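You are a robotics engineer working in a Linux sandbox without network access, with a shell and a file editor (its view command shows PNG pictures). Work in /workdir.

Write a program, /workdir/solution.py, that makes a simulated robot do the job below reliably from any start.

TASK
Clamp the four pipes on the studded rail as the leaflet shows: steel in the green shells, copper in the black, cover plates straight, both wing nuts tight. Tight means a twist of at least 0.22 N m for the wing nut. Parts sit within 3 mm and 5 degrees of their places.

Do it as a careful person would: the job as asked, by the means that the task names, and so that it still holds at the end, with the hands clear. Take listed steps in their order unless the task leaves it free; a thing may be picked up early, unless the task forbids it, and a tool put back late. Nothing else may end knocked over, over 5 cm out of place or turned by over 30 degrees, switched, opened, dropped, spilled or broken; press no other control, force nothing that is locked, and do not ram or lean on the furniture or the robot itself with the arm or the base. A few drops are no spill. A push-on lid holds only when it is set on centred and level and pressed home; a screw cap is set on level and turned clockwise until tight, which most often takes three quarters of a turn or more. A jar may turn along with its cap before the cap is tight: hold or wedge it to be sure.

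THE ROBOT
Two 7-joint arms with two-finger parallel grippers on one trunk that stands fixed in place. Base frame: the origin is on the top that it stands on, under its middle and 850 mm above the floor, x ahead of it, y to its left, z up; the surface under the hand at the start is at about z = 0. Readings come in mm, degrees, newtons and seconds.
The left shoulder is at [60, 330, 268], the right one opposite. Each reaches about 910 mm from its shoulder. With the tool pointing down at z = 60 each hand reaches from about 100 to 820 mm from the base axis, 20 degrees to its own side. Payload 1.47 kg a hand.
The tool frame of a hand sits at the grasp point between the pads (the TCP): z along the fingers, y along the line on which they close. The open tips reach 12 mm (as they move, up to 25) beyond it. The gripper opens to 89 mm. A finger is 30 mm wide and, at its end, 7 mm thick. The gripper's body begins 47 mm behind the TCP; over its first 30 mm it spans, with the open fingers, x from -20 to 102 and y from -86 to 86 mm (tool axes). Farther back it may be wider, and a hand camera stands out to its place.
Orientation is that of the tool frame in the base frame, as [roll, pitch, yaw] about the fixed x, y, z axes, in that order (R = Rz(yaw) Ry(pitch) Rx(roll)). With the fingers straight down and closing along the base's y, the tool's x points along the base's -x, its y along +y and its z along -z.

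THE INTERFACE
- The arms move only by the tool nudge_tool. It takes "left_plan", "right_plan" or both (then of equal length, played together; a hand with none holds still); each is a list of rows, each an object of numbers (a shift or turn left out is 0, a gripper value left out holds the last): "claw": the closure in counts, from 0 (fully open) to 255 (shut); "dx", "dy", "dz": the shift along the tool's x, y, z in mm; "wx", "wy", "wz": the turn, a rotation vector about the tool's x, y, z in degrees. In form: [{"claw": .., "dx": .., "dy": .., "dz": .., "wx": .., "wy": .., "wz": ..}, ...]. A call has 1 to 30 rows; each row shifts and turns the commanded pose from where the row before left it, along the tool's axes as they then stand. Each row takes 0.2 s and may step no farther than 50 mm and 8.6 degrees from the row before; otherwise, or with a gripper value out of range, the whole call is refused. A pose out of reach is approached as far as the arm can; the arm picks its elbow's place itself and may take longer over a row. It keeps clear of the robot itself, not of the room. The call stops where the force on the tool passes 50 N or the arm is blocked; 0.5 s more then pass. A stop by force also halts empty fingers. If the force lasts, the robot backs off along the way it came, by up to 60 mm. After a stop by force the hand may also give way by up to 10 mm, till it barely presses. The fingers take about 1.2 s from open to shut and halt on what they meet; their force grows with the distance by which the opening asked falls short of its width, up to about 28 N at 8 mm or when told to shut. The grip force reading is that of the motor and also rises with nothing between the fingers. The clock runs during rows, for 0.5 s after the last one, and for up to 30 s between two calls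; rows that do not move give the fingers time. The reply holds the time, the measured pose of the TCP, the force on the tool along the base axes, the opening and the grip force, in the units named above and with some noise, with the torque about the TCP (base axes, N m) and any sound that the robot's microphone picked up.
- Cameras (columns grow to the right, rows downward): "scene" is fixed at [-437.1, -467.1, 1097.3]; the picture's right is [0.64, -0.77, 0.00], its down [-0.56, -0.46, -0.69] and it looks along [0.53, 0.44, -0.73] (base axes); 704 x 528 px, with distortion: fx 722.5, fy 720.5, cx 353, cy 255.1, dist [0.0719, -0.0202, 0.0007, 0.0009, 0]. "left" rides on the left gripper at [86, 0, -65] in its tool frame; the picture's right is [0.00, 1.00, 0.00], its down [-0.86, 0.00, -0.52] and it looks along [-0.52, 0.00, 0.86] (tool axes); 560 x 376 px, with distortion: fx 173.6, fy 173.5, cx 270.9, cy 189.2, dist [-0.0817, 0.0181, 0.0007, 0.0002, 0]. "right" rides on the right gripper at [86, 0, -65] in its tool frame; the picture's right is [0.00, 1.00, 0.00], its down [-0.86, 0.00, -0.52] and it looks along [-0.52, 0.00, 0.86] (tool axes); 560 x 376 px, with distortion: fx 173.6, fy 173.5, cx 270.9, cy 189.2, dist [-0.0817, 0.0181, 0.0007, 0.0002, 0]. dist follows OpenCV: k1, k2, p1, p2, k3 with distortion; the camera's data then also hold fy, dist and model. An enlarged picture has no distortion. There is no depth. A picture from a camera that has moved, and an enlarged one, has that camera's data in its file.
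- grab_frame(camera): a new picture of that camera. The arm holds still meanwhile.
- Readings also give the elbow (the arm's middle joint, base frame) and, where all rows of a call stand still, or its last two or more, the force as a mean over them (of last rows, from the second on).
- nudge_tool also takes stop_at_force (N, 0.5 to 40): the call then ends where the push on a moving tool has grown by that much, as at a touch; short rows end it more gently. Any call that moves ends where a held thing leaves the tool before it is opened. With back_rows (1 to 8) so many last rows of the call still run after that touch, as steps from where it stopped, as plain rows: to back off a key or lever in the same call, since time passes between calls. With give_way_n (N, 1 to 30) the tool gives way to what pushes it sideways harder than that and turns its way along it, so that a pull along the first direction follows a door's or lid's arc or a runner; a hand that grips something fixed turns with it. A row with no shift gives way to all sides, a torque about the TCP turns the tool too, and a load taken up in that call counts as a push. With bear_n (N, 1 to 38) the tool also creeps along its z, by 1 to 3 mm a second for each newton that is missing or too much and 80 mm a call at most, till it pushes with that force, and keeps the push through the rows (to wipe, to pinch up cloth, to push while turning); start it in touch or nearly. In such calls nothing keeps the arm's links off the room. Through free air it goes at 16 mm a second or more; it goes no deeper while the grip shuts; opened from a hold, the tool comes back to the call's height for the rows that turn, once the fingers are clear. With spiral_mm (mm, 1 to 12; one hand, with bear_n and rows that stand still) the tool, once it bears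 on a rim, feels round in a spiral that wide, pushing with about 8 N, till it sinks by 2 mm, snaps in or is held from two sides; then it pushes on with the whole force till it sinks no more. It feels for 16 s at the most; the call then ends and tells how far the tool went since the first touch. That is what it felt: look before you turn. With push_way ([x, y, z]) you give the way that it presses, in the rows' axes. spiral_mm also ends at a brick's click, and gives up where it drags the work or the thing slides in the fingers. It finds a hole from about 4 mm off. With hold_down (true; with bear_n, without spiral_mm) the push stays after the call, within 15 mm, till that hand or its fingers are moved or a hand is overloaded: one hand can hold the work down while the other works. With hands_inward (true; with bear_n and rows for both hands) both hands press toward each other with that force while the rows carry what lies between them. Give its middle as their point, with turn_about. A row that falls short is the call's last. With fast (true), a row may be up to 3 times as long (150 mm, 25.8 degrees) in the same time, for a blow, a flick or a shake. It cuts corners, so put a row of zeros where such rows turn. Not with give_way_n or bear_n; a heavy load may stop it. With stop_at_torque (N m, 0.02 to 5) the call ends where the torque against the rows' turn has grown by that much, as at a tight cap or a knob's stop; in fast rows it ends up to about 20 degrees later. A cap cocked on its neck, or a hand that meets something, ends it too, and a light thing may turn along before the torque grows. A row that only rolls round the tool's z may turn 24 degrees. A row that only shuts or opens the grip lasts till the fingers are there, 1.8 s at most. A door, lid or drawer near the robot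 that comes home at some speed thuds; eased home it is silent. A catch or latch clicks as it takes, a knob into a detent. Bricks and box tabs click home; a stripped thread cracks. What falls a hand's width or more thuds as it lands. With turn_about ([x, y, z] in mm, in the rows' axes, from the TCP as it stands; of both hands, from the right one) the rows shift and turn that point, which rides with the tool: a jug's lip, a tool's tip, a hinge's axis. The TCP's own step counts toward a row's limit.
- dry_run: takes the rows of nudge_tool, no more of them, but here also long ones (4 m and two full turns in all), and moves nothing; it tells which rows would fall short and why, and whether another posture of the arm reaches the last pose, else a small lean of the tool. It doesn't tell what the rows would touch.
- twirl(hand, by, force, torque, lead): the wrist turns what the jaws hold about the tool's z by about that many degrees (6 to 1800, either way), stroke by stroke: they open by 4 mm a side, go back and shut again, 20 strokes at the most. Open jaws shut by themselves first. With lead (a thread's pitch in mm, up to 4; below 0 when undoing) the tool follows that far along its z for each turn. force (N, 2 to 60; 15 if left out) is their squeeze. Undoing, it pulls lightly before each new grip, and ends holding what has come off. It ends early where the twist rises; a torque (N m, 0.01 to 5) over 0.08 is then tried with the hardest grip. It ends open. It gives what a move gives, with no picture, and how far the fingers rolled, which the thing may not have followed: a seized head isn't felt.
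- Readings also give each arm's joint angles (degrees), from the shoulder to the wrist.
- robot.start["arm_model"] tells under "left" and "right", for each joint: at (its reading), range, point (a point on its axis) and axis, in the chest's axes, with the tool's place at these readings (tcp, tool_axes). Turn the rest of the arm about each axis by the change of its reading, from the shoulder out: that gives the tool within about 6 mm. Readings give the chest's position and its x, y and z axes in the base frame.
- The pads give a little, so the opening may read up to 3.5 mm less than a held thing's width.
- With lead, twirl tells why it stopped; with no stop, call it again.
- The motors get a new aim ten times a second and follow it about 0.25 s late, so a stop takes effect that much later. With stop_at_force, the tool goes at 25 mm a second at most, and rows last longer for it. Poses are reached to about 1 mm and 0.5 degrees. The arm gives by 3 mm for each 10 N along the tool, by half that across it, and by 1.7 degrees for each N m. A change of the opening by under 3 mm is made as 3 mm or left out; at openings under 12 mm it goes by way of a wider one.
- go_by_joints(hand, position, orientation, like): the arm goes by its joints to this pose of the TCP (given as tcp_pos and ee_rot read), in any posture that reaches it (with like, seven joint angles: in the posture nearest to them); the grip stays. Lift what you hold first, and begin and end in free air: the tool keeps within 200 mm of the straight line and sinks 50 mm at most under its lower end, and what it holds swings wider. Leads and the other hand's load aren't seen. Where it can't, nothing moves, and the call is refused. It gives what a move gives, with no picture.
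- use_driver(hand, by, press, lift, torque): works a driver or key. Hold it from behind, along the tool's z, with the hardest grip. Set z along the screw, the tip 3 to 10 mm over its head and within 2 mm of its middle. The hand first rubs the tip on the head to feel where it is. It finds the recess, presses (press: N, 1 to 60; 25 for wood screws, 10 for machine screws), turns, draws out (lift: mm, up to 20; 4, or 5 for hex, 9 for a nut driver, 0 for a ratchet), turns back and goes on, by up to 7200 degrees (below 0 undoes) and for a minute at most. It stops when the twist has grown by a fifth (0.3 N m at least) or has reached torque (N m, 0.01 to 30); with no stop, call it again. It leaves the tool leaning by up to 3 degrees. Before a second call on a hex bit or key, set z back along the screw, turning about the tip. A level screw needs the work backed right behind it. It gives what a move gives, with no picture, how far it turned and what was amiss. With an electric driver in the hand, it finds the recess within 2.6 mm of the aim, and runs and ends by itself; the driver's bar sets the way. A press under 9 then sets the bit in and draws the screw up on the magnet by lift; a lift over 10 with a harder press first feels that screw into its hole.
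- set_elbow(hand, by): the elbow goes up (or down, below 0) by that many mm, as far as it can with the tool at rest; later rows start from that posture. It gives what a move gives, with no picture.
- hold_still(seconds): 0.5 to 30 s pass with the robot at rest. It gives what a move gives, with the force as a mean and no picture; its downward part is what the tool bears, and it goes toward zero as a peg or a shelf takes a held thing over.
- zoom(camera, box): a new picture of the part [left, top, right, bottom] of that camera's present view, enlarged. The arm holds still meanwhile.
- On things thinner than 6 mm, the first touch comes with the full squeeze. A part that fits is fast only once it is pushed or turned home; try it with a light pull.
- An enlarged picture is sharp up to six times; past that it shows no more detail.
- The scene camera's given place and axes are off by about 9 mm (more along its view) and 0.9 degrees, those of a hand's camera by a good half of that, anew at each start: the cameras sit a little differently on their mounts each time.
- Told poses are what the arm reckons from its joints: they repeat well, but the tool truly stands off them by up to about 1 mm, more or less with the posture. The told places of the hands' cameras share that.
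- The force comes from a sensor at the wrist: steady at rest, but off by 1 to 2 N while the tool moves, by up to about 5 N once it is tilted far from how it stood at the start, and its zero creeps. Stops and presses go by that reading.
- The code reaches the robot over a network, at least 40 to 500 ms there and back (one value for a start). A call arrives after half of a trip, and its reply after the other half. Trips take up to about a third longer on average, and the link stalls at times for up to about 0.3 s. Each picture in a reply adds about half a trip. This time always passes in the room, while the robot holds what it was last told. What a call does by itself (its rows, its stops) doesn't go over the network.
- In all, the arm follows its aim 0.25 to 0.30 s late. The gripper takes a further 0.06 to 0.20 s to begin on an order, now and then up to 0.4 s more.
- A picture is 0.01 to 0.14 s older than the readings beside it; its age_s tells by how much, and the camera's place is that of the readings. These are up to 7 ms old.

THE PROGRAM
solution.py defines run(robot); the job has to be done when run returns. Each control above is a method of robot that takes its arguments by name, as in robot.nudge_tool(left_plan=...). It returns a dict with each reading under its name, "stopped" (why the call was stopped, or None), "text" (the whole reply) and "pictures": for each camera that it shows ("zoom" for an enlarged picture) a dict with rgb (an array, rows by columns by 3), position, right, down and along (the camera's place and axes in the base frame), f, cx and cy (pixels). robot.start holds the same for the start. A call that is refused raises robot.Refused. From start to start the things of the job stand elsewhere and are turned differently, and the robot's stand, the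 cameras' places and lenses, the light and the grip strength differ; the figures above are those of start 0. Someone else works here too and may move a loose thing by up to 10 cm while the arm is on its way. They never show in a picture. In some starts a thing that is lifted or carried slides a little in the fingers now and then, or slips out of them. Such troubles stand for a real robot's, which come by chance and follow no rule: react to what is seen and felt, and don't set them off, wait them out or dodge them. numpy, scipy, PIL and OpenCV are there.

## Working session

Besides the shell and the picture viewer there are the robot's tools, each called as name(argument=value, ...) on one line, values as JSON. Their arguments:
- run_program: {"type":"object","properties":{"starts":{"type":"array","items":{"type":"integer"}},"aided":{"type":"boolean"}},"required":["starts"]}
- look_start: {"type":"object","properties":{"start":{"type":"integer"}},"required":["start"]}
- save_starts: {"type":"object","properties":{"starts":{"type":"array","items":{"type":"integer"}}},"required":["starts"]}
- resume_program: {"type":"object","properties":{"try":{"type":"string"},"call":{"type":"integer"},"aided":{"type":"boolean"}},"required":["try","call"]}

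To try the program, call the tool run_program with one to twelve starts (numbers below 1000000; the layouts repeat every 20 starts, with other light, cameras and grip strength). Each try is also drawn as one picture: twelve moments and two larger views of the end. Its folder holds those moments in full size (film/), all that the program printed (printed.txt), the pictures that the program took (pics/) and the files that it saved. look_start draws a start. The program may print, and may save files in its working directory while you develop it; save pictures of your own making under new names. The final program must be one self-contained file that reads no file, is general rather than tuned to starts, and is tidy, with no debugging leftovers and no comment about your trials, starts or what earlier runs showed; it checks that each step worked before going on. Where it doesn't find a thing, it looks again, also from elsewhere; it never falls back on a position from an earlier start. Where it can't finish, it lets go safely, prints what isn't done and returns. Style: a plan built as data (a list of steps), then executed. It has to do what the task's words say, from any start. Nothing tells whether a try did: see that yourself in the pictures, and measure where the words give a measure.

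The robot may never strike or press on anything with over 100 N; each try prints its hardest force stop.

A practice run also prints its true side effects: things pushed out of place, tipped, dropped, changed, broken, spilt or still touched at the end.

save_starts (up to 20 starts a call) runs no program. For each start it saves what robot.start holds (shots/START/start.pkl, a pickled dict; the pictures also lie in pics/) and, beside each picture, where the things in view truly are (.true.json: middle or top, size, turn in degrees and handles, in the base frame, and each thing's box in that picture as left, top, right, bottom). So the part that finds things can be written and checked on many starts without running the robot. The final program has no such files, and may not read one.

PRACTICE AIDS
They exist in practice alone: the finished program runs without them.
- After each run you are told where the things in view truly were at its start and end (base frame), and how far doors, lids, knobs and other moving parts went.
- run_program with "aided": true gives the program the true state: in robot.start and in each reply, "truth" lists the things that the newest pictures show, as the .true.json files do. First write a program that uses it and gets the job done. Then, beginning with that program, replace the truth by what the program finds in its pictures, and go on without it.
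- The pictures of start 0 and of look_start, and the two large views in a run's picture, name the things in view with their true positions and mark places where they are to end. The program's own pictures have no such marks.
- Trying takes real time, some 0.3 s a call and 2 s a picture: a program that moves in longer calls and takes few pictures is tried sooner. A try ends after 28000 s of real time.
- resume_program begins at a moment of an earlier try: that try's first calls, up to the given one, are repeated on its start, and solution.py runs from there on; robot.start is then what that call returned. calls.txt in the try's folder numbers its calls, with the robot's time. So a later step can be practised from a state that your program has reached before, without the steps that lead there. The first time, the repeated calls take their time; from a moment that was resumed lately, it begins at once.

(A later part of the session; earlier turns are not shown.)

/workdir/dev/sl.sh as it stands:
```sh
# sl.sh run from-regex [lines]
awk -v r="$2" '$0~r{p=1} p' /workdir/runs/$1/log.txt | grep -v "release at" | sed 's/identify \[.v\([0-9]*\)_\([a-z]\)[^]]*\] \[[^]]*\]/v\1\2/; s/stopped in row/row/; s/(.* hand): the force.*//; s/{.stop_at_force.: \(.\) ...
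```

```bash
cd /workdir; cat src/f_choose.py src/h_job.py
```

```text
# ---------------------------------------------------------------- choosing a grip

HOVER, LIFT = 65.0, 45.0        # how far the tool stands off before it takes a part, and how far it lifts it
EASY_REACH = (380, -150)        # round here an arm can come at a part from any side


@dataclass
class Carry:
    """One way to take a part and put it somewhere."""
    hand: Hand
    grip: Grip
    opening: float
    goal: np.ndarray
    final: bool
    taking: np.ndarray      # the arm's postures at both ends
    setting: np.ndarray


def finger_room(solids, tools, gaps, backs=(0,)):
    """How far the gripper stays from the solids at each tool pose, at these openings and distances back."""
    balls = np.vstack([gripper_balls(gap) - (0, 0, back, 0) for gap in gaps for back in backs])
    centres = apply(tools, balls[:, :3])
    middle = centres.mean((0, 1))
    reach = np.linalg.norm(centres - middle, axis=2).max() + 50
    near = [solid for solid in solids if distance_to_boxes(middle[None], [solid])[0] < reach]
    return (distance_to_boxes(centres, near) - balls[:, 3]).min(1)


def openings(width):
    return min(width + 16, WIDE_OPEN), min(width + 8, WIDE_OPEN)


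def failures(part, grip):
    """How often a grip like this one has failed on the part."""
    return sum(other.width == grip.width and apart(other.pose, grip.pose)[1] < 20 for other in part.shunned)


def usable_grips(cell, part):
    """The grips that leave room round the fingers where the part lies, as (cost, grip, opening)."""
    solids, found = cell.solids(part), []
    grips = [grip for grip in part.kind.grips if (part.pose @ grip.pose)[2, 2] < -0.45 and failures(part, grip) < 2
             and (grip.up is None or angle(grip.up, part.pose[2, :3]) < 10)]
    for width in {grip.width for grip in grips}:
        group = [grip for grip in grips if grip.width == width]
        tools = part.pose @ np.array([grip.pose for grip in group])
        shut = finger_room(solids, tools, [width])
        group, tools, shut = [grip for grip, room in zip(group, shut) if room > 0.5], tools[shut > 0.5], shut[shut > 0.5]
        for extra, opening in enumerate(openings(width) if group else ()):
            rooms = np.minimum(shut, finger_room(solids, tools, [opening], (0, 20)))
            found += [(grip.cost + 0.3 * extra + 1.5 / (room + 0.5) + 1 + tool[2, 2] + 1.5 * failures(part, grip), grip, opening)
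                      for grip, tool, room in zip(group, tools, rooms) if room > 0.5]
    return sorted(found, key=lambda entry: entry[0])


def way_in(tool):
    """The poses through which the tool takes a part."""
    return [tool @ shift(z=-HOVER), tool @ shift(z=-HOVER / 2), tool, shift(z=LIFT) @ tool]


def headroom(kind, pose):
    """The height above a pose from which a part is let down, or to which it is lifted."""
    return max(STUD_TIP + 12 - (pose[2, 3] - kind.shape.half[2]), LIFT) if pose[2, 3] > SEAT else LIFT


def way_down(kind, goal, grip_pose):
    """The poses through which the tool sets a part down and leaves it; on its stud a nut is also turned."""
    tool, drop = goal @ grip_pose, headroom(kind, goal)
    turning = [tool @ turn(z=yaw) for yaw in (45, 90, 135, 185)] if kind is NUT and goal[2, 3] > SEAT else []
    return [shift(z=drop) @ tool, shift(z=drop / 2) @ tool, shift(z=1.5) @ tool, tool @ shift(z=-30), *turning]


def choose_carry(cell, part, usable, goals, final):
    """The best of the usable grips that also serves at one of the goals, or None."""
    solids, goals = cell.solids(part), np.array(goals)
    best, least, tried, trials = None, np.inf, set(), 0
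    for cost, grip, opening in usable:
        if cost > least or trials > 60:
            break
        tools = goals @ grip.pose
        lean = 1 + tools[:, 2, 2]
        rooms = np.zeros(len(goals))
        steep = lean < (0.15 if final else 0.6)
        if steep.any():
            rooms[steep] = finger_room(solids, shift(z=0.8) @ tools[steep], [grip.width, openings(grip.width)[1]])
        costs = cost + 1.5 / (np.maximum(rooms, 0) + 1) + (15 if final else 1) * lean
        for hand in cell.hands:
            heading = hand.side, *np.round(grip.pose[:3, 1:3].ravel(), 1)
            choices = [i for i in np.argsort(costs) if rooms[i] > 0.5 and costs[i] < least and (heading, i) not in tried]
            if not choices or heading in tried:
                continue
            trials += 1
            taking = hand.postures(way_in(part.pose @ grip.pose), gripper_balls(opening))
            if not taking:
                tried.add(heading)
            for i in choices[:8] if taking else ():
                tried.add((heading, i))
                setting = hand.postures(way_down(part.kind, goals[i], grip.pose), gripper_balls(grip.width), without=part)
                if not setting:
                    continue
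                total = costs[i] + max(taking[0][0] + setting[0][0] - 200, 0) / 200 + 0.3 * (hand.side == 'left')
                if total < least:
                    best, least = Carry(hand, grip, opening, goals[i], final, taking[0][1], setting[0][1]), total
    return best


def room_round(cell, part, points):
    """How much room the gripper would have round a part at each of these points, which lie on one level."""
    others = [(pose, half) for pose, half in cell.solids(part) if pose[2, 3] + half[2] > points[0, 2] + 1]
    return np.minimum(distance_to_boxes(points + 6 * UP, others), distance_to_boxes(points + 70 * UP, others) - 40)


def handiness(cell, part, points):
    return np.minimum(room_round(cell, part, points), 75) - 0.12 * np.linalg.norm(points[:, :2] - EASY_REACH, axis=1)


def free_spots(cell, part, count=3):
    """Places on the board with room all round, where a part can be put down to be taken anew."""
    grid = apply(cell.board, list(itertools.product(range(-60, 250, 15), range(-385, 385, 15), [BOARD_TOP])))
    merit = np.where(room_round(cell, part, grid) > part.kind.shape.half[0] + 8, handiness(cell, part, grid), -np.inf)
    spots = []
    while len(spots) < count and np.isfinite(merit.max()):
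        spots.append(grid[np.argmax(merit)])
        merit[np.linalg.norm(grid - spots[-1], axis=1) < 70] = -np.inf
    return spots


def overturn(pose, goals):
    """By how much a part has to be tipped to stand as at one of its goals."""
    return min(angle(pose[2, :3], goal[2, :3]) for goal in goals)


def plan_carry(cell, part, goals):
    """A carry to one of the goals, or else to a free spot where the part lies better."""
    kind = part.kind
    usable = usable_grips(cell, part)
    if carry := choose_carry(cell, part, [entry for entry in usable if entry[1].final], goals, True):
        return carry
    upright, on_side = ([rest @ twin for rest in kind.rests for twin in kind.twins[:2]
                         if abs(rest[2, 0]) < 0.01 and abs(overturn(rest @ twin, goals) - tipped) < 1] for tipped in (0, 90))
    rocking = [turn(x=tilt) @ upright[0] for tilt in (26, -26)]       # it falls upright from these
    stages = [(upright[:1], usable), (rocking, usable), (on_side, usable)]
    if kind is NUT and overturn(part.pose, goals) > 45:
        stages = [(rocking, [entry for entry in usable if entry[1].up is not None]), (on_side, usable)]
    spots = free_spots(cell, part)
    for rests, grips in stages:
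        stops = [laid(kind, shift(*spot) @ turn(z=yaw) @ rest, BOARD_TOP) for spot in spots for rest in rests for yaw in range(0, 360, 45)]
        if stops and (carry := choose_carry(cell, part, grips, stops, False)):
            return carry
    return None


# ---------------------------------------------------------------- raking a part out of a tight place

@dataclass
class Rake:
    """One way to push a part over the bench with the shut fingers."""
    hand: Hand
    start: np.ndarray       # the tool's pose behind the part
    way: np.ndarray
    posture: np.ndarray = None

    def poses(self):
        end = shift(*self.way) @ self.start
        return [*way_in(self.start)[:3], *between(self.start, end, 3), end @ shift(z=-LIFT)]


FINGER_ENDS = np.array([(x, y, finger_reach(0)) for x in (-15.5, 15.5) for y in (-6.6, 6.6)])


def rake_poses():
    """Poses of the shut gripper, upright and leaning, with the lowest part of its fingers at the origin."""
    leans = [(0, 0)] + [lean for size in (15, -15, 30, -30, 45, -45) for lean in ((0, size), (size, 0))]
    for (roll, pitch), yaw in itertools.product(leans, range(0, 360, 15)):
        tool = turn(z=yaw) @ DOWN @ turn(roll, pitch) @ shift(6 * np.sign(pitch), 0, 4 - finger_reach(0))
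        yield shift(z=-apply(tool, FINGER_ENDS)[:, 2].min()) @ tool


def free_ways(cell, part):
    """The shifts that slide a part to a handier place without its meeting anything, the best first."""
    start = np.r_[part.pose[:2, 3], cell.ground(part.pose[:3, 3])]
    ways = np.array([(*way, 0) for length in (30, 60, 110) for way in arc(0, 0, length)])
    gains = handiness(cell, part, start + ways) - handiness(cell, part, start[None]) - 0.05 * np.linalg.norm(ways, axis=1)
    others = [(pose, half) for pose, half in cell.solids(part) if pose[2, 3] + half[2] > start[2] + 1]
    outline = apply(part.pose, part.kind.shape.points[::7])
    least = min(distance_to_boxes(outline, others).min(), 3) - 0.5
    for gain, way in sorted(zip(gains, ways), key=lambda pair: -pair[0]):
        stays_level = (cell.ground(start + way + [(*edge, 0) for edge in arc(0, 0, 15)]) <= start[2]).all()
        if gain > 0 and stays_level and distance_to_boxes(outline + np.linspace(0, way, 15)[:, None], others).min() > least:
            yield way


def poses_behind(cell, part, way):
    """The poses in which the shut fingers stand close behind a part, just above the bench."""
    waiting, found = np.array(list(rake_poses())), []
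    for back in np.arange(12, part.kind.shape.half[0] + 35, 2.5):
        tools = shift(*part.pose[:2, 3] - back * unit(way)[:2], 2) @ waiting
        tools[:, 2, 3] += cell.ground(apply(tools, FINGER_ENDS * (1.2, 1.5, 1))).max(1)
        clear = finger_room(part.solids(), tools, [0], (0, 12, 30)) > 1.5
        found.append(tools[clear])
        if not len(waiting := waiting[~clear]):
            break
    return np.concatenate(found)


def plan_rake(cell, part):
    """A push that leaves a part where it is easier to take, or None."""
    solids = cell.solids(part)
    for way in itertools.islice(free_ways(cell, part), 30):
        tools = poses_behind(cell, part, way)
        rooms = np.min([finger_room(solids, tools, [0], (0, 20, 45)), finger_room(solids, tools, [30], (HOVER,)),
                        *[finger_room(solids, shift(*share * way) @ tools, [0]) for share in np.linspace(0, 1, 7)]], 0)
        flatness = np.abs(tools[:, :3, 1] @ unit(way))
        costs = 3 / np.maximum(rooms, 1) + 3 * tools[:, 2, 2] - flatness + cell.random.uniform(0, 0.3, len(tools))
        for i, hand in itertools.product([i for i in np.argsort(costs) if rooms[i] > 1][:10], cell.hands):
            rake = Rake(hand, tools[i], way)
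            if postures := hand.postures(rake.poses(), gripper_balls(0), without=part):
                rake.posture = postures[0][1]
                return rake
    return None

# ---------------------------------------------------------------- the job

@dataclass
class Step:
    words: str
    kind: Kind
    place: np.ndarray       # in the rail's frame
    mount: object = lay_on

    def goals(self, cell):
        turns = [turn(z=yaw) for yaw in range(0, 360, 45)] if self.kind is NUT else self.kind.twins
        return [cell.rail @ self.place @ twin for twin in turns]


def choose_part(cell, step):
    """The part that is easiest to bring to a step's place, and the carry or push that comes next for it."""
    kind, goals = step.kind, step.goals(cell)
    if cell.count(kind) < kind.count:
        survey(cell, [kind], cell.last_seen.get(kind))
    parts = sorted((part for part in cell.parts if part.kind is kind and not part.placed),
                   key=lambda part: (part.pose[2, 3] < SEAT, round(overturn(part.pose, goals) / 45), part.pose[1, 3]))
    parts = [part for part in parts if overturn(part.pose, goals) < overturn(parts[0].pose, goals) + 100]
    for part in parts:
        if carry := plan_carry(cell, part, goals):
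            return part, carry
    for part in parts:
        if part.pose[2, 3] < SEAT and (rake := plan_rake(cell, part)):
            return part, rake
    for part in parts:
        cell.lose(part)
    raise Trouble(f'no {kind.name} can be taken' if parts else f'no {kind.name} is to be found')


def let_go(cell, hand):
    """Puts what a hand holds back where it came from, else on a free spot, else on whatever is under it."""
    part, origin = hand.load, hand.load_origin
    elsewhere = [laid(part.kind, shift(*spot - origin[:3, 3]) @ origin, BOARD_TOP) for spot in free_spots(cell, part)]
    hand.retreat(shift(z=headroom(part.kind, part.pose)) @ hand.aim)
    for goal in [origin] * int(origin[2, 3] < SEAT) + elsewhere:
        if hand.load:
            with contextlib.suppress(Trouble):
                put_down(cell, hand, goal)
    if hand.load:
        any(hand.feel(shift(z=-100) @ hand.aim) for _ in range(5))
        release(hand)
        cell.lose(part)


def recover(cell):
    """Empties the hands and brings them into the clear."""
    for hand in cell.hands:
        with contextlib.suppress(Trouble):
            if hand.load:
                let_go(cell, hand)
            if finger_room(cell.solids(), hand.pose[None], [hand.gap])[0] < 10:
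                hand.open(max(hand.gap, 20))
                hand.retreat(hand.aim @ shift(z=-LIFT))


def carry_out(cell, step, attempts=14):
    done = sum(part.placed for part in cell.parts)
    for _ in range(attempts):
        try:
            part, move = choose_part(cell, step)
            if isinstance(move, Rake):
                rake_out(cell, part, move)
            else:
                part.shunned.append(move.grip)
                take(cell, part, move)
                if move.final:
                    bring(move.hand, move.goal, move.setting)
                    return step.mount(cell, move, step.place)
                put_down(cell, move.hand, move.goal, move.setting)
            part.shunned.clear()
        except Trouble as trouble:
            print(f'{step.words}: {trouble}')
            recover(cell)
            if sum(part.placed for part in cell.parts) > done:
                raise
    raise Trouble('every attempt failed')


STUDS, FLIPPED, ALONG_RAIL = (('left', STUD_Y), ('right', -STUD_Y)), turn(x=180), turn(z=90)
PLAN = [
    *[Step(f'green shell, grooves up, on the {stud} stud', GREEN, shift(0, y, 125)) for stud, y in STUDS],
    *[Step(f'{which} steel pipe', STEEL, shift(x, 0, 134.1) @ ALONG_RAIL) for which, x in (('far', 24), ('near', -24))],
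    *[Step(f'green shell, grooves down, on the {stud} stud', GREEN, shift(0, y, 143.1) @ FLIPPED) for stud, y in STUDS],
    *[Step(f'black shell, grooves up, on the {stud} stud', BLACK, shift(0, y, 159.2)) for stud, y in STUDS],
    *[Step(f'{which} copper pipe', COPPER, shift(x, 0, 166.4) @ ALONG_RAIL) for which, x in (('far', 20), ('near', -20))],
    *[Step(f'black shell, grooves down, on the {stud} stud', BLACK, shift(0, y, 173.7) @ FLIPPED) for stud, y in STUDS],
    *[Step(f'cover plate on the {stud} stud', PLATE, shift(0, y, 183.3)) for stud, y in STUDS],
    *[Step(f'wing nut tight on the {stud} stud', NUT, shift(0, y, 196.3), screw_on) for stud, y in STUDS],
]


def run(robot):
    cell, to_do = Cell(robot), list(PLAN)
    try:
        get_ready(cell)
        while to_do:
            carry_out(cell, to_do[0])
            print(f'Done: {to_do.pop(0).words}')
    except Trouble as trouble:
        print(f'Stopped: {trouble}. Not done: {"; ".join(step.words for step in to_do)}.')
    for hand in cell.hands:
        with contextlib.suppress(Trouble):
            hand.park()
```

```bash
cd /workdir; cat src/g_handle.py; cat dev/hook.py dev/off.py dev/load.py
```

```text
# ---------------------------------------------------------------- taking and putting

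def look_at(hand, part, margin):
    return snap(hand, apply(part.pose, part.kind.shape.corners), margin)


def nearest_twin(kind, pose, like):
    return min((pose @ twin for twin in kind.twins), key=lambda twin: apart(twin, like)[1])


def fit_on_rail(cell, view, part, pose):
    """The fit of a part near a level pose on the rail."""
    kind, solids = part.kind, [solid for other in cell.parts if other is not part for solid in other.solids()]
    if kind.cap_tint:
        return fit_pipe(view, kind, pose, solids, 20, 1.5)
    fits = [fit_part([view], kind, pose @ turn(z=yaw), solids, [2, 2, 0.01, 0.01, 0.01, 5], [3, 2, 1.2, 0.8, 0.6]) for yaw in (0, 9, -9)]
    return max(fits, key=lambda fit: fit.evidence)


def remeasure(cell, hand, part, radius):
    """Measures a part anew from where the hand is; it is lost if it does not show within the radius."""
    kind, view = part.kind, look_at(hand, part, radius + 8)
    if part.pose[2, 3] > SEAT:
        fit = fit_on_rail(cell, view, part, part.pose)
    else:
        fit = identify(cell, [view], kind, part.pose[:3, 3], radius, part.pose, part)
    if fit.quality < kind.least:
        cell.lose(part)
        raise Trouble(f'the {kind.name} is not where it was')
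    part.pose = nearest_twin(kind, fit.pose, part.pose)


def grasp(hand, part, grip):
    """Goes in along the fingers and shuts them on the part."""
    tool, opening = part.pose @ grip.pose, hand.gap
    short, narrow = (1.5, max(grip.width - 3.7, 1.5)) if grip.final else (5, 3)      # any hold will do to lay a nut elsewhere
    hand.approach(tool @ shift(z=-30))
    if not hand.feel(tool, 5) or apart(hand.pose, tool)[0] < short:
        hand.shut()
        if narrow < hand.gap < grip.width + short + 0.5:
            x, _, z, _, pitch, _ = untwist(inverse(hand.pose) @ tool)
            hand.load, hand.load_pose = part, twist([x, 0, z, 0, pitch, 0]) @ inverse(grip.pose)
            return
        hand.open(opening)
    hand.retreat(tool @ shift(z=-HOVER))
    raise Trouble(f'the fingers did not get hold of the {part.kind.name}')


def seen_in_hand(hand):
    """The load's pose in the tool's frame, as the camera shows it."""
    part, pose = hand.load, hand.pose @ hand.load_pose
    if part.kind.cap_tint:
        return hand.load_pose
    view = snap(hand, apply(pose, part.kind.shape.corners), 12)
    fit = fit_part([view], part.kind, pose, [], [3, 0.3, 2, 0.5, 5, 1], [4, 3, 2, 1.2, 0.8, 0.6], hand.pose)
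    return inverse(hand.pose) @ fit.pose


def take(cell, part, carry):
    hand, grip, planned = carry.hand, carry.grip, part.pose
    hand.open(carry.opening)
    hand.travel(way_in(planned @ grip.pose), carry.taking)
    remeasure(cell, hand, part, 12)
    if max(apart(planned, part.pose)) > 9 or finger_room(cell.solids(part), (part.pose @ grip.pose)[None], [hand.gap, grip.width])[0] < -0.5:
        raise Trouble(f'the {part.kind.name} needs another grip')
    grasp(hand, part, grip)
    hand.load_origin, hand.load_seen = part.pose, seen_in_hand(hand)
    hand.retreat(shift(z=headroom(part.kind, part.pose)) @ hand.aim)


def bring(hand, goal, like):
    """Carries the load to above a goal, and allows for its sliding in the fingers on the way."""
    kind = hand.load.kind
    hand.travel(way_down(kind, goal, inverse(hand.load_pose)), like)
    seen = seen_in_hand(hand)
    distance, degrees = apart(hand.load_seen, seen)
    if distance > 1 or degrees > 1.5:
        hand.load_pose, hand.load_seen = seen @ inverse(hand.load_seen) @ hand.load_pose, seen


def lower(hand, goal, start=12.0):
    """Lets the load down to a goal until it touches."""
    tool = goal @ inverse(hand.load_pose)
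    hand.approach(shift(z=start) @ tool)
    hand.feel(shift(z=-2.5) @ tool, 3, 2)


def release(hand):
    """Opens a little, and draws back to where the camera sees the part."""
    rise, start = headroom(hand.load.kind, hand.load.pose), hand.aim
    hand.open(openings(hand.gap)[1])
    if start[2, 2] > -0.99:
        hand.retreat(start @ shift(z=-30))
    hand.retreat(shift(z=start[2, 3] + rise - hand.aim[2, 3]) @ hand.aim)


def put_down(cell, hand, goal, like=PARKED):
    """Sets the load on the bench."""
    part = hand.load
    bring(hand, goal, like)
    lower(hand, goal)
    release(hand)
    part.pose = goal
    remeasure(cell, hand, part, 20)


def rake_out(cell, part, rake):
    """Pushes a part with the shut fingers to where it can be taken."""
    hand, planned = rake.hand, part.pose
    hand.open(30)
    hand.travel(rake.poses()[:1], rake.posture)
    remeasure(cell, hand, part, 12)
    if apart(planned, part.pose)[0] > 4:
        raise Trouble(f'the {part.kind.name} needs another push')
    hand.shut()
    hand.approach(rake.start @ shift(z=-20))
    if not hand.feel(rake.start, 4, 3):
        hand.feel(shift(*rake.way) @ rake.start, 6)
        part.pose = shift(*hand.pose[:3, 3] - rake.start[:3, 3]) @ part.pose
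        hand.retreat(shift(*-3 * unit(rake.way)) @ hand.aim)
    hand.retreat(hand.aim @ shift(z=-HOVER))
    hand.open(50)
    remeasure(cell, hand, part, 25)


# ---------------------------------------------------------------- mounting

PITCH, SNUG, TIGHT = 1.25, 0.13, 0.37       # the thread's pitch, and torques in N m


def above(hand, goal):
    """How high the load is above its goal."""
    return (hand.pose @ hand.load_pose)[2, 3] - goal[2, 3]


def sink(hand, goal, distance):
    """Lets the load sink by about so far, or to its goal, giving way to whatever guides it."""
    hand.press(4, [{}] * min(30, 5 + int(min(distance, above(hand, goal)) / 1.5)), give_way_n=1.5)


def feed_over_stud(hand, goal):
    """Finds the stud with the hole of the load and lets the load down it; tells whether it had to search."""
    rim = STUD_TIP - goal[2, 3] + hand.load.kind.shape.half[2]
    hand.glide(shift(z=rim + 4) @ goal @ inverse(hand.load_pose))
    sink(hand, goal, 12)
    if on_rim := above(hand, goal) > rim - 4:
        hand.press(5, [{}] * 2, spiral_mm=4)
    for _ in range(3):
        if 2.5 < above(hand, goal) < rim - 4:
            sink(hand, goal, rim)
    return on_rim


def measure_mounted(cell, hand, part, place):
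    """The poses of a part and of its place on the rail, as one view shows both."""
    points = apply(part.pose, part.kind.shape.corners)
    if part.kind.cap_tint:
        points = np.vstack([part.pose[:3, 3], points[(points - part.pose[:3, 3]) @ hand.pose[:3, 0] > 0]])
    view = snap(hand, points, 25)
    rail = fit_rail(cell, [view], cell.rail, [2, 2, 0.01, 0.01, 0.01, 1], [4, 3, 2, 1.2, 0.8, 0.6]).pose
    fit = fit_on_rail(cell, view, part, rail @ inverse(cell.rail) @ part.pose)
    if fit.quality < 0.6 * part.kind.least:
        cell.lose(part)
        raise Trouble(f'the {part.kind.name} does not show in its place')
    return fit.pose, nearest_twin(part.kind, rail @ place, fit.pose), rail


def make_sure(cell, hand, part, grip, place):
    """Checks that a part sits in its place, and sets it right if it does not."""
    for _ in range(4):
        part.pose, goal, rail = measure_mounted(cell, hand, part, place)
        distance, degrees = apart(part.pose, goal)
        if distance < 2 and degrees < 2.5:
            part.pose, part.placed = cell.rail @ place, True
            distance, degrees = apart(rail, cell.rail)
            if distance > 2.5 or degrees > 1.2:
                with contextlib.suppress(Trouble):
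                    find_rail(cell)
            return
        grasp(hand, part, grip)
        hand.glide(shift(z=1.5) @ hand.aim)
        lower(hand, goal, 1.5)
        release(hand)
    raise Trouble(f'the {part.kind.name} does not stay in its place')


def lay_on(cell, carry, place):
    """Mounts the shell, pipe or plate that is held."""
    hand, goal = carry.hand, carry.goal
    part = hand.load
    if part.kind.cap_tint:
        hand.approach(shift(z=12) @ goal @ inverse(hand.load_pose))
        hand.press(6, [{}] * 13, give_way_n=1.5)
    else:
        feed_over_stud(hand, goal)
    if not -3 < above(hand, goal) < (9 if part.kind.cap_tint else 5):
        raise Trouble(f'the {part.kind.name} did not come to its seat')
    release(hand)
    part.pose = goal
    make_sure(cell, hand, part, carry.grip, place)


def start_thread(hand, goal):
    """Turns the nut onto its stud until it holds a light pull, and gives its pose then."""
    nut, rim = hand.load, STUD_TIP - goal[2, 3] + NUT.shape.half[2]
    for attempt in range(3):
        hand.glide(shift(z=rim + 4) @ goal @ inverse(hand.load_pose))
        hand.press(4, [{}] * 10, give_way_n=1.5)
        if attempt and above(hand, goal) > rim - 1.5:
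            hand.press(5, [{}] * 2, spiral_mm=3)
        first, down = nut.pose, -UP @ hand.aim[:3, :3]
        hand.press(5, [row(spin=7.5 * down)] * 24, give_way_n=1.5, turn_about=hand.load_pose[:3, 3].tolist())
        last = nut.pose
        hand.press(3, [{}] * 5, UP, give_way_n=1.5)
        if above(hand, last) < 2.5:
            return shift(*(first + last)[:2, 3] / 2 - goal[:2, 3], last[2, 3] - goal[2, 3]) @ goal @ turn(z=180)
        hand.nudge([row(spin=-7.5 * down)] * 24)
    raise Trouble('the thread did not take')


def screw_on(cell, carry, place):
    """Mounts the nut that is held, half a turn at a time, and tightens it."""
    hand, nut, grip = carry.hand, carry.hand.load, carry.grip.pose
    nut.pose, nut.placed = start_thread(hand, carry.goal), True
    turned, torque = 180.0, 0.0
    while torque < TIGHT:
        if turned > 172:
            hand.open(50)
            hand.nudge([{'wz': -22.5}] * 8)
            nut.pose, turned, idle, snug = nut.pose @ turn(z=180), turned - 180, hand.read('wrist_torque')[2], torque > SNUG / 2
            hand.glide(shift(z=1) @ nut.pose @ grip)
            hand.shut()
        start = hand.pose
        if snug:
            hand.nudge([{'wz': 2.5}] * 2 + [{}] * 2)
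        else:
            snug = hand.nudge([{'wz': 12, 'dz': PITCH / 30}] * 15, stop_at_torque=SNUG)
        degrees = (untwist(inverse(start) @ hand.pose)[5] + 90) % 360 - 90
        nut.pose, turned = nut.pose @ twist([0, 0, -PITCH * degrees / 360, 0, 0, -degrees]), turned + degrees
        torque = hand.read('wrist_torque')[2] - idle
        if nut.pose[2, 3] < carry.goal[2, 3] - 3:
            raise Trouble('the wing nut does not get tight')
    hand.open(50)
    hand.retreat(shift(z=HOVER) @ hand.aim)
    if nut.pose[2, 3] > carry.goal[2, 3] + 3:
        raise Trouble('the wing nut jams above its seat')

# ======== development hooks
import pickle, time, inspect
np.set_printoptions(precision=2,suppress=True,linewidth=170)
LOG={'n':0,'label':'','truth':None,'calls':0}
_view_init=View.__init__
def _saving_init(self,picture,hand):
    _view_init(self,picture,hand)
    fr=inspect.stack(0)[2]; L=fr.frame.f_locals; cell=hand.cell
    if fr.function.startswith('<') or fr.function=='look_at': fr=inspect.stack(0)[3]; L=fr.frame.f_locals
    kind=L.get('kind') or getattr(L.get('part'),'kind',None)
    LOG['n']+=1; self.name='v%03d_%s%s'%(LOG['n'],fr.function.replace('_',''),'-'+hand.side[0]+('-'+kind.name.split()[0] if kind and fr.function!='survey' else ''))
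    extra={k:L[k] for k in('point','radius','spot') if k in L}
    if 'part' in L and L['part'] in cell.parts: extra['part']=cell.parts.index(L['part'])
    pickle.dump(dict(png=cv2.imencode('.png',self.rgb)[1].tobytes(),f=self.focal,cx=self.centre[0],cy=self.centre[1],tool=self.tool,gap=self.gap,side=hand.side,camera=hand.camera,truth=LOG['truth'],extra=extra,rail=cell.rail,board=cell.board,robot=cell.robot_solids(),call=LOG['calls'],joints=[h.joints for h in cell.hands],parts=[(p.kind.name,p.pose,p.placed) for p in cell.parts],load=(hand.load.kind.name,hand.load_pose) if hand.load else None),open(self.name+'.pkl','wb'))
View.__init__=_saving_init
_call=Cell.call
def _logging_call(self,control,**a):
    LOG['calls']+=1
    try: r=_call(self,control,**a)
    except Refusal as e: note('REFUSED',e,a,[h.joints for h in self.hands]); raise
    if r.get('truth') is not None: LOG['truth']=r['truth']
    return r
Cell.call=_logging_call
def note(*a): print(*a,file=open('log.txt','a'))
def things_of(t): return t['things'] if isinstance(t,dict) else t
_print=print
def print(*a,**k):
    if 'file' in k: return _print(*a,**k)
    note('##',round(LOG.get('t',0)),'call',LOG['calls'],*a)
    if not str(a[0]).startswith('Done'): _print(round(LOG.get('t',0)),*a)
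def truth_near(kind,p):
    ts=[t for t in things_of(LOG['truth'] or []) if t['name'].split()[0]==kind.name.split()[0]]
    if not ts: return 'no truth'
    t=min(ts,key=lambda t:np.linalg.norm(np.array(t['centre'])-p)); return 'err %s (yaw %s tilt %s)'%((p-np.array(t['centre'])).round(1),t['yaw'],t['tilt'])
def yaw_of(P): return round(float(np.degrees(np.arctan2(P[1,0],P[0,0]))),1)
def wrap(name,after=None,before=None):
    f=globals()[name]
    def g(*a,**k):
        if before: before(*a,**k)
        r=f(*a,**k)
        if after: after(r,*a,**k)
        return r
    globals()[name]=g
def state(cell):
    ix=lambda p: cell.parts.index(p) if p else None
    return dict(board=cell.board,rail=cell.rail,parts=[(p.kind.name,p.pose,p.placed) for p in cell.parts],hands=[(h.camera,h.aim,ix(h.load),h.load_pose,h.load_origin,h.load_seen) for h in cell.hands],reading={k:v for k,v in cell.reading.items() if k not in('pictures','truth')},start={k:(v if k!='pictures' else {c:{**p,'rgb':p['rgb'].shape} for c,p in v.items()}) for k,v in cell.robot.start.items() if k!='truth'},calls=LOG['calls'])
def save_state(cell,name): pickle.dump(state(cell),open('s%03d_%s.pkl'%(LOG['calls'],name),'wb'))
def f1(x): return np.round(x,1)
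wrap('identify',lambda f,cell,views,kind,point,*a,**k: note('  identify',[v.name for v in views],(point-cell.board[:3,3]).round(),'->',f1(f.pose[:3,3]-cell.board[:3,3]),'yaw',yaw_of(f.pose),'up',f.pose[2,:3],'q %.2f'%f.quality,truth_near(kind,f.pose[:3,3])))
wrap('fit_on_rail',lambda f,cell,view,part,pose: note('  on rail',view.name,f1(untwist(inverse(pose)@f.pose)),'q %.2f'%f.quality,truth_near(part.kind,f.pose[:3,3])))
wrap('fit_rail',lambda f,cell,views,*a: note('  rail',[v.name for v in views],f1(f.pose[:3,3]),yaw_of(f.pose),'q %.2f'%f.quality))
wrap('take',None,lambda cell,part,c: note(' take',LOG['calls'],part.kind.name,f1(part.pose[:3,3]-cell.board[:3,3]),c.hand.side,'FINAL' if c.final else 'stage','w %.1f o %.0f'%(c.grip.width,c.opening),'at',f1(c.grip.pose[:3,3]+c.grip.pose[:3,2]*finger_reach(c.grip.width)),'lean %.0f -> %.0f'%(angle((part.pose@c.grip.pose)[:3,2],-UP),angle((c.goal@c.grip.pose)[:3,2],-UP)),'goal',f1(c.goal[:3,3]-cell.board[:3,3]),'tip %.0f'%angle(c.goal[:3,2],UP)))
wrap('grasp',lambda r,hand,part,grip: note('  gap',hand.gap,'force',hand.read('force'),f1(untwist(hand.load_pose@grip.pose))))
wrap('seen_in_hand',lambda r,hand: note('  in hand',LOG['n'],f1(untwist(r@inverse(hand.load_pose))[3:]),f1(r[:3,3]-hand.load_pose[:3,3]),'gap',hand.gap,truth_near(hand.load.kind,(hand.pose@hand.load_pose)[:3,3])))
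wrap('release',None,lambda hand: note('  release at',f1(untwist(inverse(hand.cell.rail)@hand.load.pose)[:3]),hand.read('force')))
wrap('choose_part',None,lambda cell,step: save_state(cell,'choose'))
_move=Hand.move
def _noting_move(self,control,**a):
    p,t=self.pose,self.cell.reading['time_s']
    try: return _move(self,control,**a)
    finally:
        r=self.cell.reading; LOG['t']=r['time_s']
        _print(LOG['calls'],round(r['time_s']),self.side[0],control[:5],*[k[:6] for k in a if k in('bear_n','spiral_mm','stop_at_force','stop_at_torque')],self.joints.round(),f1(self.pose[:3,3]),self.gap,self.read('force'),self.read('wrist_torque')[2],(r['stopped'] or '')[:150],file=open('moves.txt','a'))
        if r['stopped'] or 'bear_n' in a or 'stop_at_torque' in a or a.get(self.side+'_plan',[{}])[0]=={'wz':2.5}: note('    move',LOG['calls'],{k:v for k,v in a.items() if k in('bear_n','spiral_mm','stop_at_force','stop_at_torque')},f1(self.pose[:3,3]-p[:3,3]),'turn %.0f gap %.0f'%(untwist(inverse(p)@self.pose)[5],self.gap),'F',self.read('force'),'T',self.read('wrist_torque'),'%.1fs'%(r['time_s']-t),(r['stopped'] or '')[:70])
Hand.move=_noting_move
wrap('rake_out',lambda r,cell,part,d: note('  raked to',f1(part.pose[:3,3]-cell.board[:3,3])),lambda cell,part,d: note(' rake',LOG['calls'],part.kind.name,f1(part.pose[:3,3]-cell.board[:3,3]),d.hand.side,'by',d.way.round(),'tool z',d.start[:3,2],'y',d.start[:3,1],'tip z',f1(apply(d.start,FINGER_ENDS)[:,2].min())))
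wrap('calibrate',lambda r,hand: note('  camera',hand.side,f1(untwist(inverse(CAMERA)@hand.camera))))
def restore_state(robot,S,fresh=True):
    """A cell in a saved state; the readings are the robot's if fresh."""
    now=robot.start; st=dict(S['start']); st['pictures']={c:{**p,'rgb':np.zeros(p['rgb'],np.uint8)} for c,p in st['pictures'].items()}
    robot.start=st; cell=Cell(robot); cell.reading=now if fresh and 'left_tcp_pos' in now else S['reading']
    kinds={k.name:k for k in(GREEN,BLACK,STEEL,COPPER,PLATE,NUT)}
    cell.board,cell.rail=S['board'],S['rail']; cell.parts=[Part(kinds[n],P,pl) for n,P,pl in S['parts']]
    for h,(h.camera,h.aim,i,h.load_pose,h.load_origin,h.load_seen) in zip(cell.hands,S['hands']): h.load=None if i is None else cell.parts[i]
    LOG['calls']=S['calls']; return cell
exec(open('/workdir/dev/load.py').read()); exec(open('/workdir/dev/fake.py').read()); LOG={}
_h=open('/workdir/dev/hook.py').read(); exec(_h[_h.index('def restore_state'):])
import sys,glob,pickle,time,json,os
os.environ['OMP_NUM_THREADS']=os.environ['OPENBLAS_NUM_THREADS']='1'
sys.path.insert(0,'/workdir/dev')
for f in sorted(glob.glob('/workdir/src/*.py')): exec(compile(open(f).read(),f,'exec'))
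np.set_printoptions(precision=2,suppress=True,linewidth=170); cv2.setNumThreads(1)
exec(open('/workdir/dev/truth.py').read())
import lay
BYNAME={k.name:k for k in KINDS.values()}
class FakeCell(Cell):
    def __init__(s,d):
        s.rail,s.board,s.hands,s.d=d['rail'],d.get('board',d['rail']),[],d
        s.parts=[Part(BYNAME[n],P,pl) for n,P,pl in d['parts']]
    def robot_solids(s): return s.d.get('robot',[])
class FakeHand: pass
def loadview(f):
    d=pickle.load(open(f,'rb')); h=FakeHand(); h.side,h.camera,h.pose,h.gap,h.cell=d['side'],d['camera'],d['tool'],d['gap'],FakeCell(d)
    h.load,h.load_pose=(Part(BYNAME[d['load'][0]],np.eye(4)),d['load'][1]) if d.get('load') else (None,None)
    v=View(dict(rgb=cv2.imdecode(np.frombuffer(d['png'],np.uint8),1),f=d['f'],cx=d['cx'],cy=d['cy']),h); v.d=d; v.cell=h.cell; v.x=d['extra']; v.name=f.split('/')[-1][:-4]; v.file=f
    return v
def views(run,pat): return [loadview(f) for f in sorted(glob.glob(run+'/v*'+pat+'*.pkl'))]
def truths(run):
    k=int(run.rstrip('/').split('start')[-1])%20; ts=lay.things(k); rail=truth_rail(ts); return rail,[truth_part(t,rail) for t in ts]
def montage(ims,cols,scale=1,f='/workdir/v/a.png',names=None):
    ims=[cv2.resize(np.ascontiguousarray(i),None,fx=scale,fy=scale,interpolation=cv2.INTER_AREA) for i in ims]
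    h=max(i.shape[0] for i in ims); w=max(i.shape[1] for i in ims); rows=(len(ims)+cols-1)//cols
    m=np.zeros((h*rows,w*cols,3),np.uint8)
    for k,i in enumerate(ims):
        if i.ndim==2: i=np.dstack([i]*3)
        i=np.ascontiguousarray(i.astype(np.uint8))
        if names: cv2.putText(i,names[k],(3,11),0,.4,(255,0,0),1)
        m[k//cols*h:k//cols*h+i.shape[0],k%cols*w:k%cols*w+i.shape[1]]=i
    cv2.imwrite(f,m[...,::-1])
def overlay(v,items,k=1,colour=(255,0,255),im=None):
    im=cv2.resize(v.rgb,None,fx=k,fy=k,interpolation=cv2.INTER_CUBIC) if im is None else im
    for it in items:
        o=it if isinstance(it,Outline) else Outline(v,it[0],inverse(v.camera)@it[1],v.fingers())
        for p,r in zip(o.pixels,o.rim):
            p=(p+.5)*k-.5
            if 0<=p[0]<im.shape[1]-1 and 0<=p[1]<im.shape[0]-1: cv2.circle(im,(int(round(p[0])),int(round(p[1]))),1,colour if r else (0,255,255),-1)
    return im
```

```bash
cd /workdir; bash dev/sl.sh 032_start123 "Done: green shell, grooves down, on the left" 45; cat dev/near.py dev/dry.py dev/dryall.sh dev/fake.py; du -sh runs; df -h /workdir | tail -1
```

```text
## 314 call 186 Done: green shell, grooves down, on the left stud
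 take 186 green shell [-45.4 -320.4 25 ] left FINAL w 30.0 o 46 at [-0 0 0.2] lean 11 -> 0 goal [1.4 -62.4 143.1] tip 180
 v050r -> [-43.7 -318.5 21 ] yaw 0.2 up [0 -0 -1.] q 0.94 err [0.6 -0.5 0 ] (yaw -90.0 tilt 180)
## 320 call 190 green shell, grooves down, on the right stud: the green shell needs another grip
 take 190 green shell [-43.7 -318.5 21 ] left FINAL w 30.0 o 46 at [-0 0 0.2] lean 0 -> 0 goal [1.4 -62.4 143.1] tip 180
 v051r -> [-43.3 -317.6 21 ] yaw 0.2 up [0 -0 -1.] q 0.93 err [0.9 0.4 0 ] (yaw -90.0 tilt 180)
 gap 30.0 force [-0.1 0 0.8] [-0 0 -0.8 0 0.1 0 ]
 in hand 52 [-0 -0.2 -0.2] [0.4 -0 -0.7] gap 30.0 err [0.9 -0.5 0 ] (yaw -90.0 tilt 180)
 in hand 53 [-0 -0.4 -0.2] [0.4 -0 -0.5] gap 30.0 err [-0.3 -0.2 0.1] (yaw 91.0 tilt 180)
 move 204 {'bear_n': 4} [-0.7 1.2 -6.8] turn 0 gap 30 F [0 -0.3 0.3] 3.2s 
 move 205 {'bear_n': 5, 'spiral_mm': 4} [-1.8 3.5 -58.1] turn 2 gap 30 F [-0.8 4.9 10.8] 22.8s 
 rail ['v054_measuremounted-l-green'] [235 151.5 -0 ] 1.9 q 0.18
 on rail v054_measuremounted-l-green [-0.4 1 -0 0 -0 2.7] q 0.50 err [4.4 -0.9 0.1] (yaw 89.0 tilt 180)
 move 210 f5 [-0.4 -0.3 -27.1] turn 0 gap 38 F [-0.6 0.2 1.4] 2.5s row 8 
## 379 call 211 green shell, grooves down, on the right stud: the fingers did not get hold of the green shell
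 take 211 green shell [3.1 -58 143.1] right FINAL w 82.0 o 89 at [0 0 0.2] lean 0 -> 0 goal [1.4 -62.4 143.1] tip 180
 on rail v055_remeasure-r-green [0.7 0.9 0 -0 -0 -0.3] q 0.18 err [3.7 -0 0.1] (yaw 89.0 tilt 180)
## 389 call 216 green shell, grooves down, on the right stud: the green shell is not where it was
 v059e -> [-91.5 -102.2 21 ] yaw -0.9 up [-0 0 -1.] q 0.22 err [-90.2 -45.2 -104 ] (yaw 89.0 tilt 0)
 v061e -> [-131.4 7.5 21 ] yaw 178.8 up [-0 0 -1.] q 0.23 err [-132.1 -59.5 -104 ] (yaw 89.0 tilt 0)
 v071e -> [-101 -4.3 21 ] yaw 179.1 up [-0 0 -1.] q 0.21 err [-99.7 52.8 -104 ] (yaw 89.0 tilt 0)
## 473 call 270 green shell, grooves down, on the right stud: no green shell is to be found
 v082e -> [-90.5 -102.3 21 ] yaw -0.9 up [-0 0 -1.] q 0.21 err [-89.2 -45.3 -104 ] (yaw 89.0 tilt 0)
 v084e -> [-129.4 6.6 21 ] yaw -1.1 up [-0 -0 -1.] q 0.23 err [-128.1 63.6 -104 ] (yaw 89.0 tilt 0)
 v094e -> [-101.4 -3.1 21 ] yaw -1.2 up [0 -0 -1.] q 0.21 err [-100.1 54 -104 ] (yaw 89.0 tilt 0)
## 556 call 324 green shell, grooves down, on the right stud: no green shell is to be found
 v105e -> [-89.5 -103.1 21 ] yaw -1.0 up [-0 0 -1.] q 0.21 err [-88.2 -46.1 -104 ] (yaw 89.0 tilt 0)
 v107e -> [-130.7 7 21 ] yaw 179.0 up [-0 0 -1.] q 0.23 err [-129.5 64 -104 ] (yaw 89.0 tilt 0)
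 v117e -> [-101.1 -4.1 21 ] yaw -1.0 up [-0 -0 -1.] q 0.21 err [-99.8 52.9 -104 ] (yaw 89.0 tilt 0)
## 636 call 378 green shell, grooves down, on the right stud: no green shell is to be found
 v128e -> [-92 -101.5 21 ] yaw -0.9 up [-0 0 -1.] q 0.21 err [-90.7 -44.4 -104 ] (yaw 89.0 tilt 0)
 v130e -> [-131.8 7.5 21 ] yaw 179.0 up [-0 0 -1.] q 0.23 err [-132.5 -59.5 -104 ] (yaw 89.0 tilt 0)
 v140e -> [-100.4 -5.9 21 ] yaw 179.1 up [-0 0 -1.] q 0.21 err [-99.2 51.1 -104 ] (yaw 89.0 tilt 0)
## 717 call 432 green shell, grooves down, on the right stud: no green shell is to be found
 v151e -> [-90.3 -102 21 ] yaw -0.9 up [-0 0 -1.] q 0.22 err [-89 -45 -104.] (yaw 89.0 tilt 0)
 v153e -> [-131.4 6.4 21 ] yaw 178.8 up [-0 0 -1.] q 0.23 err [-130.1 63.4 -104 ] (yaw 89.0 tilt 0)
 v163e -> [-102 -4.4 21 ] yaw 179.1 up [-0 0 -1.] q 0.21 err [-100.7 52.6 -104 ] (yaw 89.0 tilt 0)
## 798 call 486 green shell, grooves down, on the right stud: no green shell is to be found
 v174e -> [-92.3 -102.4 21 ] yaw -0.9 up [-0 0 -1.] q 0.21 err [-91 -45.4 -104 ] (yaw 89.0 tilt 0)
 v176e -> [-131.5 8.8 21 ] yaw -1.2 up [0 -0 -1.] q 0.23 err [-132.2 -58.2 -104 ] (yaw 89.0 tilt 0)
 v186e -> [-100.8 -5.4 21 ] yaw 179.0 up [-0 0 -1.] q 0.21 err [-99.5 51.6 -104 ] (yaw 89.0 tilt 0)
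## 875 call 540 green shell, grooves down, on the right stud: no green shell is to be found
 v197e -> [-90.6 -102.3 21 ] yaw -0.9 up [-0 0 -1.] q 0.21 err [-89.3 -45.3 -104 ] (yaw 89.0 tilt 0)
 v199e -> [-130.5 7.7 21 ] yaw 178.7 up [-0 0 -1.] q 0.23 err [-131.2 -59.3 -104 ] (yaw 89.0 tilt 0)
 v209e -> [-101.6 -4.3 21 ] yaw -0.9 up [-0 -0 -1.] q 0.21 err [-100.3 52.8 -104 ] (yaw 89.0 tilt 0)
exec(open('/workdir/dev/off.py').read())
import re
def near(run,call,n=3):
    st=max((f for f in glob.glob(run+'/s*_choose.pkl') if int(f.split('/')[-1][1:4])<=call)); cell=offline(st,int(run.split('start')[-1])%20)
    l=[l for l in open(run+'/moves.txt') if int(l.split()[0])==call][0]; m=re.findall(r'\[([^]]*)\]',l); q=np.array(m[0].split(),float); p=np.array(m[1].split(),float); gap=float(l.split(']')[2].split()[0])
    h=cell.hands[l.split()[2]=='l']; T=h.chain.tool(q); body=gripper_balls(gap); c,r=h.balls(q[None],body); c=c[0]+p-T[:3,3]
    print(run[-8:],call,'tcp',p-cell.board[:3,3],'x',T[:3,0],'y',T[:3,1],'z',T[:3,2],'gap',gap,'q',q)
    out=[]
    for P,half in cell.solids():
        d=distance_to_boxes(c,[(P,half)])-r; d[:7]=99; i=d.argmin(); out.append((d[i],i,P[:3,3]-cell.board[:3,3],half))
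    for d,i,P,half in sorted(out,key=lambda e:e[0])[:n]: print('   %.1f'%d,'arm %d'%i if i<25 else body[i-25].round(),'at',(c[i]-cell.board[:3,3]).round(),'solid',P.round(),half.round())
if __name__=='__main__':
    for a in sys.argv[1:]: r,c=a.split(':'); near('/workdir/runs/'+r,int(c),4)
# run a dev script on the kinematic stand-in: dry.py layout files...
import sys,os
exec(open('/workdir/dev/load.py').read()); exec(open('/workdir/dev/fake.py').read())
import shutil; D=os.environ.get('DRY','/tmp/dry'); shutil.rmtree(D,ignore_errors=True); os.makedirs(D); os.chdir(D)
LOG={'n':0,'label':'','truth':lay.things(int(sys.argv[1])),'calls':0}
for f in sys.argv[2:]: exec(compile(open('/workdir/dev/'+f).read(),f,'exec'))
run(Fake(int(sys.argv[1])))
#!/bin/bash
# dry run on the given layouts, two at a time
cd /workdir
one(){ DRY=/tmp/dry$1 timeout 1500 python3 dev/dry.py $1 hook.py blind.py > /tmp/dry_$1.txt 2>&1; }
export -f one
printf '%s\n' "$@" | xargs -P2 -I{} bash -c 'one {}'
for k in "$@"; do echo "== $k: $(grep -c ' take ' /tmp/dry$k/log.txt) takes"; awk '{$1="";print}' /tmp/dry_$k.txt | uniq -c | cut -c1-170; done
import lay
class Fake:
    class Refused(Exception): pass
    def __init__(s,k):
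        s.start=pickle.load(open(f'/workdir/shots/{k}/start.pkl','rb')); s.start['truth']=lay.things(k); s.r={k:v for k,v in s.start.items() if k not in('pictures','truth')}
        s.ch={h:Chain(s.start['arm_model'][h],shift(*s.start['chest position']),h=='left') for h in('left','right')}; s.n=0; s.verbose=False
    def set(s,h,q):
        T=s.ch[h].tool(q); s.r=dict(s.r); s.r[h+'_joint angles']=list(q); s.r[h+'_tcp_pos']=list(T[:3,3]); s.r[h+'_ee_rot']=list(Rotation.from_matrix(T[:3,:3]).as_euler('xyz',degrees=True)); s.r['stopped']=None; s.r['text']=''
        return s.r
    def go_by_joints(s,hand,position,orientation,like):
        s.r['time_s']+=1+np.abs(np.array(like)-s.r[hand+'_joint angles']).max()/45
        if s.verbose: print('   go',hand,np.round(position),np.round(like))
        return s.set(hand,like)
    def nudge_tool(s,left_plan=None,right_plan=None,**o):
        h='left' if left_plan else 'right'; q=np.array(s.r[h+'_joint angles']); T=s.ch[h].tool(q)
        for r in left_plan or right_plan:
            T=T@twist([r.get(k,0) for k in('dx','dy','dz','wx','wy','wz')]); q=s.ch[h].solve(T,[q])[0][0]
            if 'claw' in r: s.r[h+'_finger_gap']=float(np.interp(r['claw'],CLAWS[::-1],GAPS[::-1])) if r['claw']<255 else LOG.get('width',0)
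        return s.set(h,q)
    def zoom(s,camera,box): return dict(pictures=dict(zoom=dict(rgb=np.zeros((375,560,3),np.uint8),f=500,cx=280,cy=187)))

def restore(v,k):
    """A cell on the stand-in in the state of a saved view."""
    robot=Fake(k); cell=Cell(robot); cell.board,cell.rail,cell.parts=v.cell.board,v.cell.rail,v.cell.parts
    for i,h in enumerate(cell.hands):
        if 'joints' in v.d: q=v.d['joints'][i]
        else:
            B=np.array([p[:3,3] for p,_ in v.d['robot'][20*i:20*i+20]])
            if h.side==v.hand.side:
                Q,ok=h.chain.solve(v.tool,USUAL_POSTURE+50*np.random.default_rng(1).normal(0,1,(1500,7))); Q=Q[ok&(h.chain.slack(Q)>0)]
                e=np.abs(h.chain.balls(Q)[0][:,:20]-B).max((1,2)); q=Q[e.argmin()]
            else: q=PARKED
        cell.reading=robot.set(h.side,q); h.aim=h.pose
    return robot,cell
def why(h,q):
    c,r=h.balls(np.array([q]),h.body()); link=np.r_[h.chain.ball_link,np.full(len(h.body()),7)]; m,far,near=link>1,link>4,link<3
    oc,orr=h.other.balls(h.other.joints[None],h.other.body())
    return 'bench %.0f other %.0f mast %.0f self %.0f slack %.0f'%((distance_to_boxes(c[:,m],h.cell.solids())-r[m]).min(),distance_between_balls(c,r,oc[0],orr)[0],distance_between_balls(c[:,m],r[m],MAST_BALLS[:,:3],MAST_BALLS[:,3])[0],distance_between_balls(c[:,far],r[far],c[:,near],r[near])[0],h.chain.slack(q))
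def offline(f,k=0):
    S=pickle.load(open(f,'rb')); robot=Fake(k); cell=restore_state(robot,S,False); robot.r=dict(S['reading']); return cell
2.5G	runs
/dev/vda        252G  4.0G   78G   5% /
```

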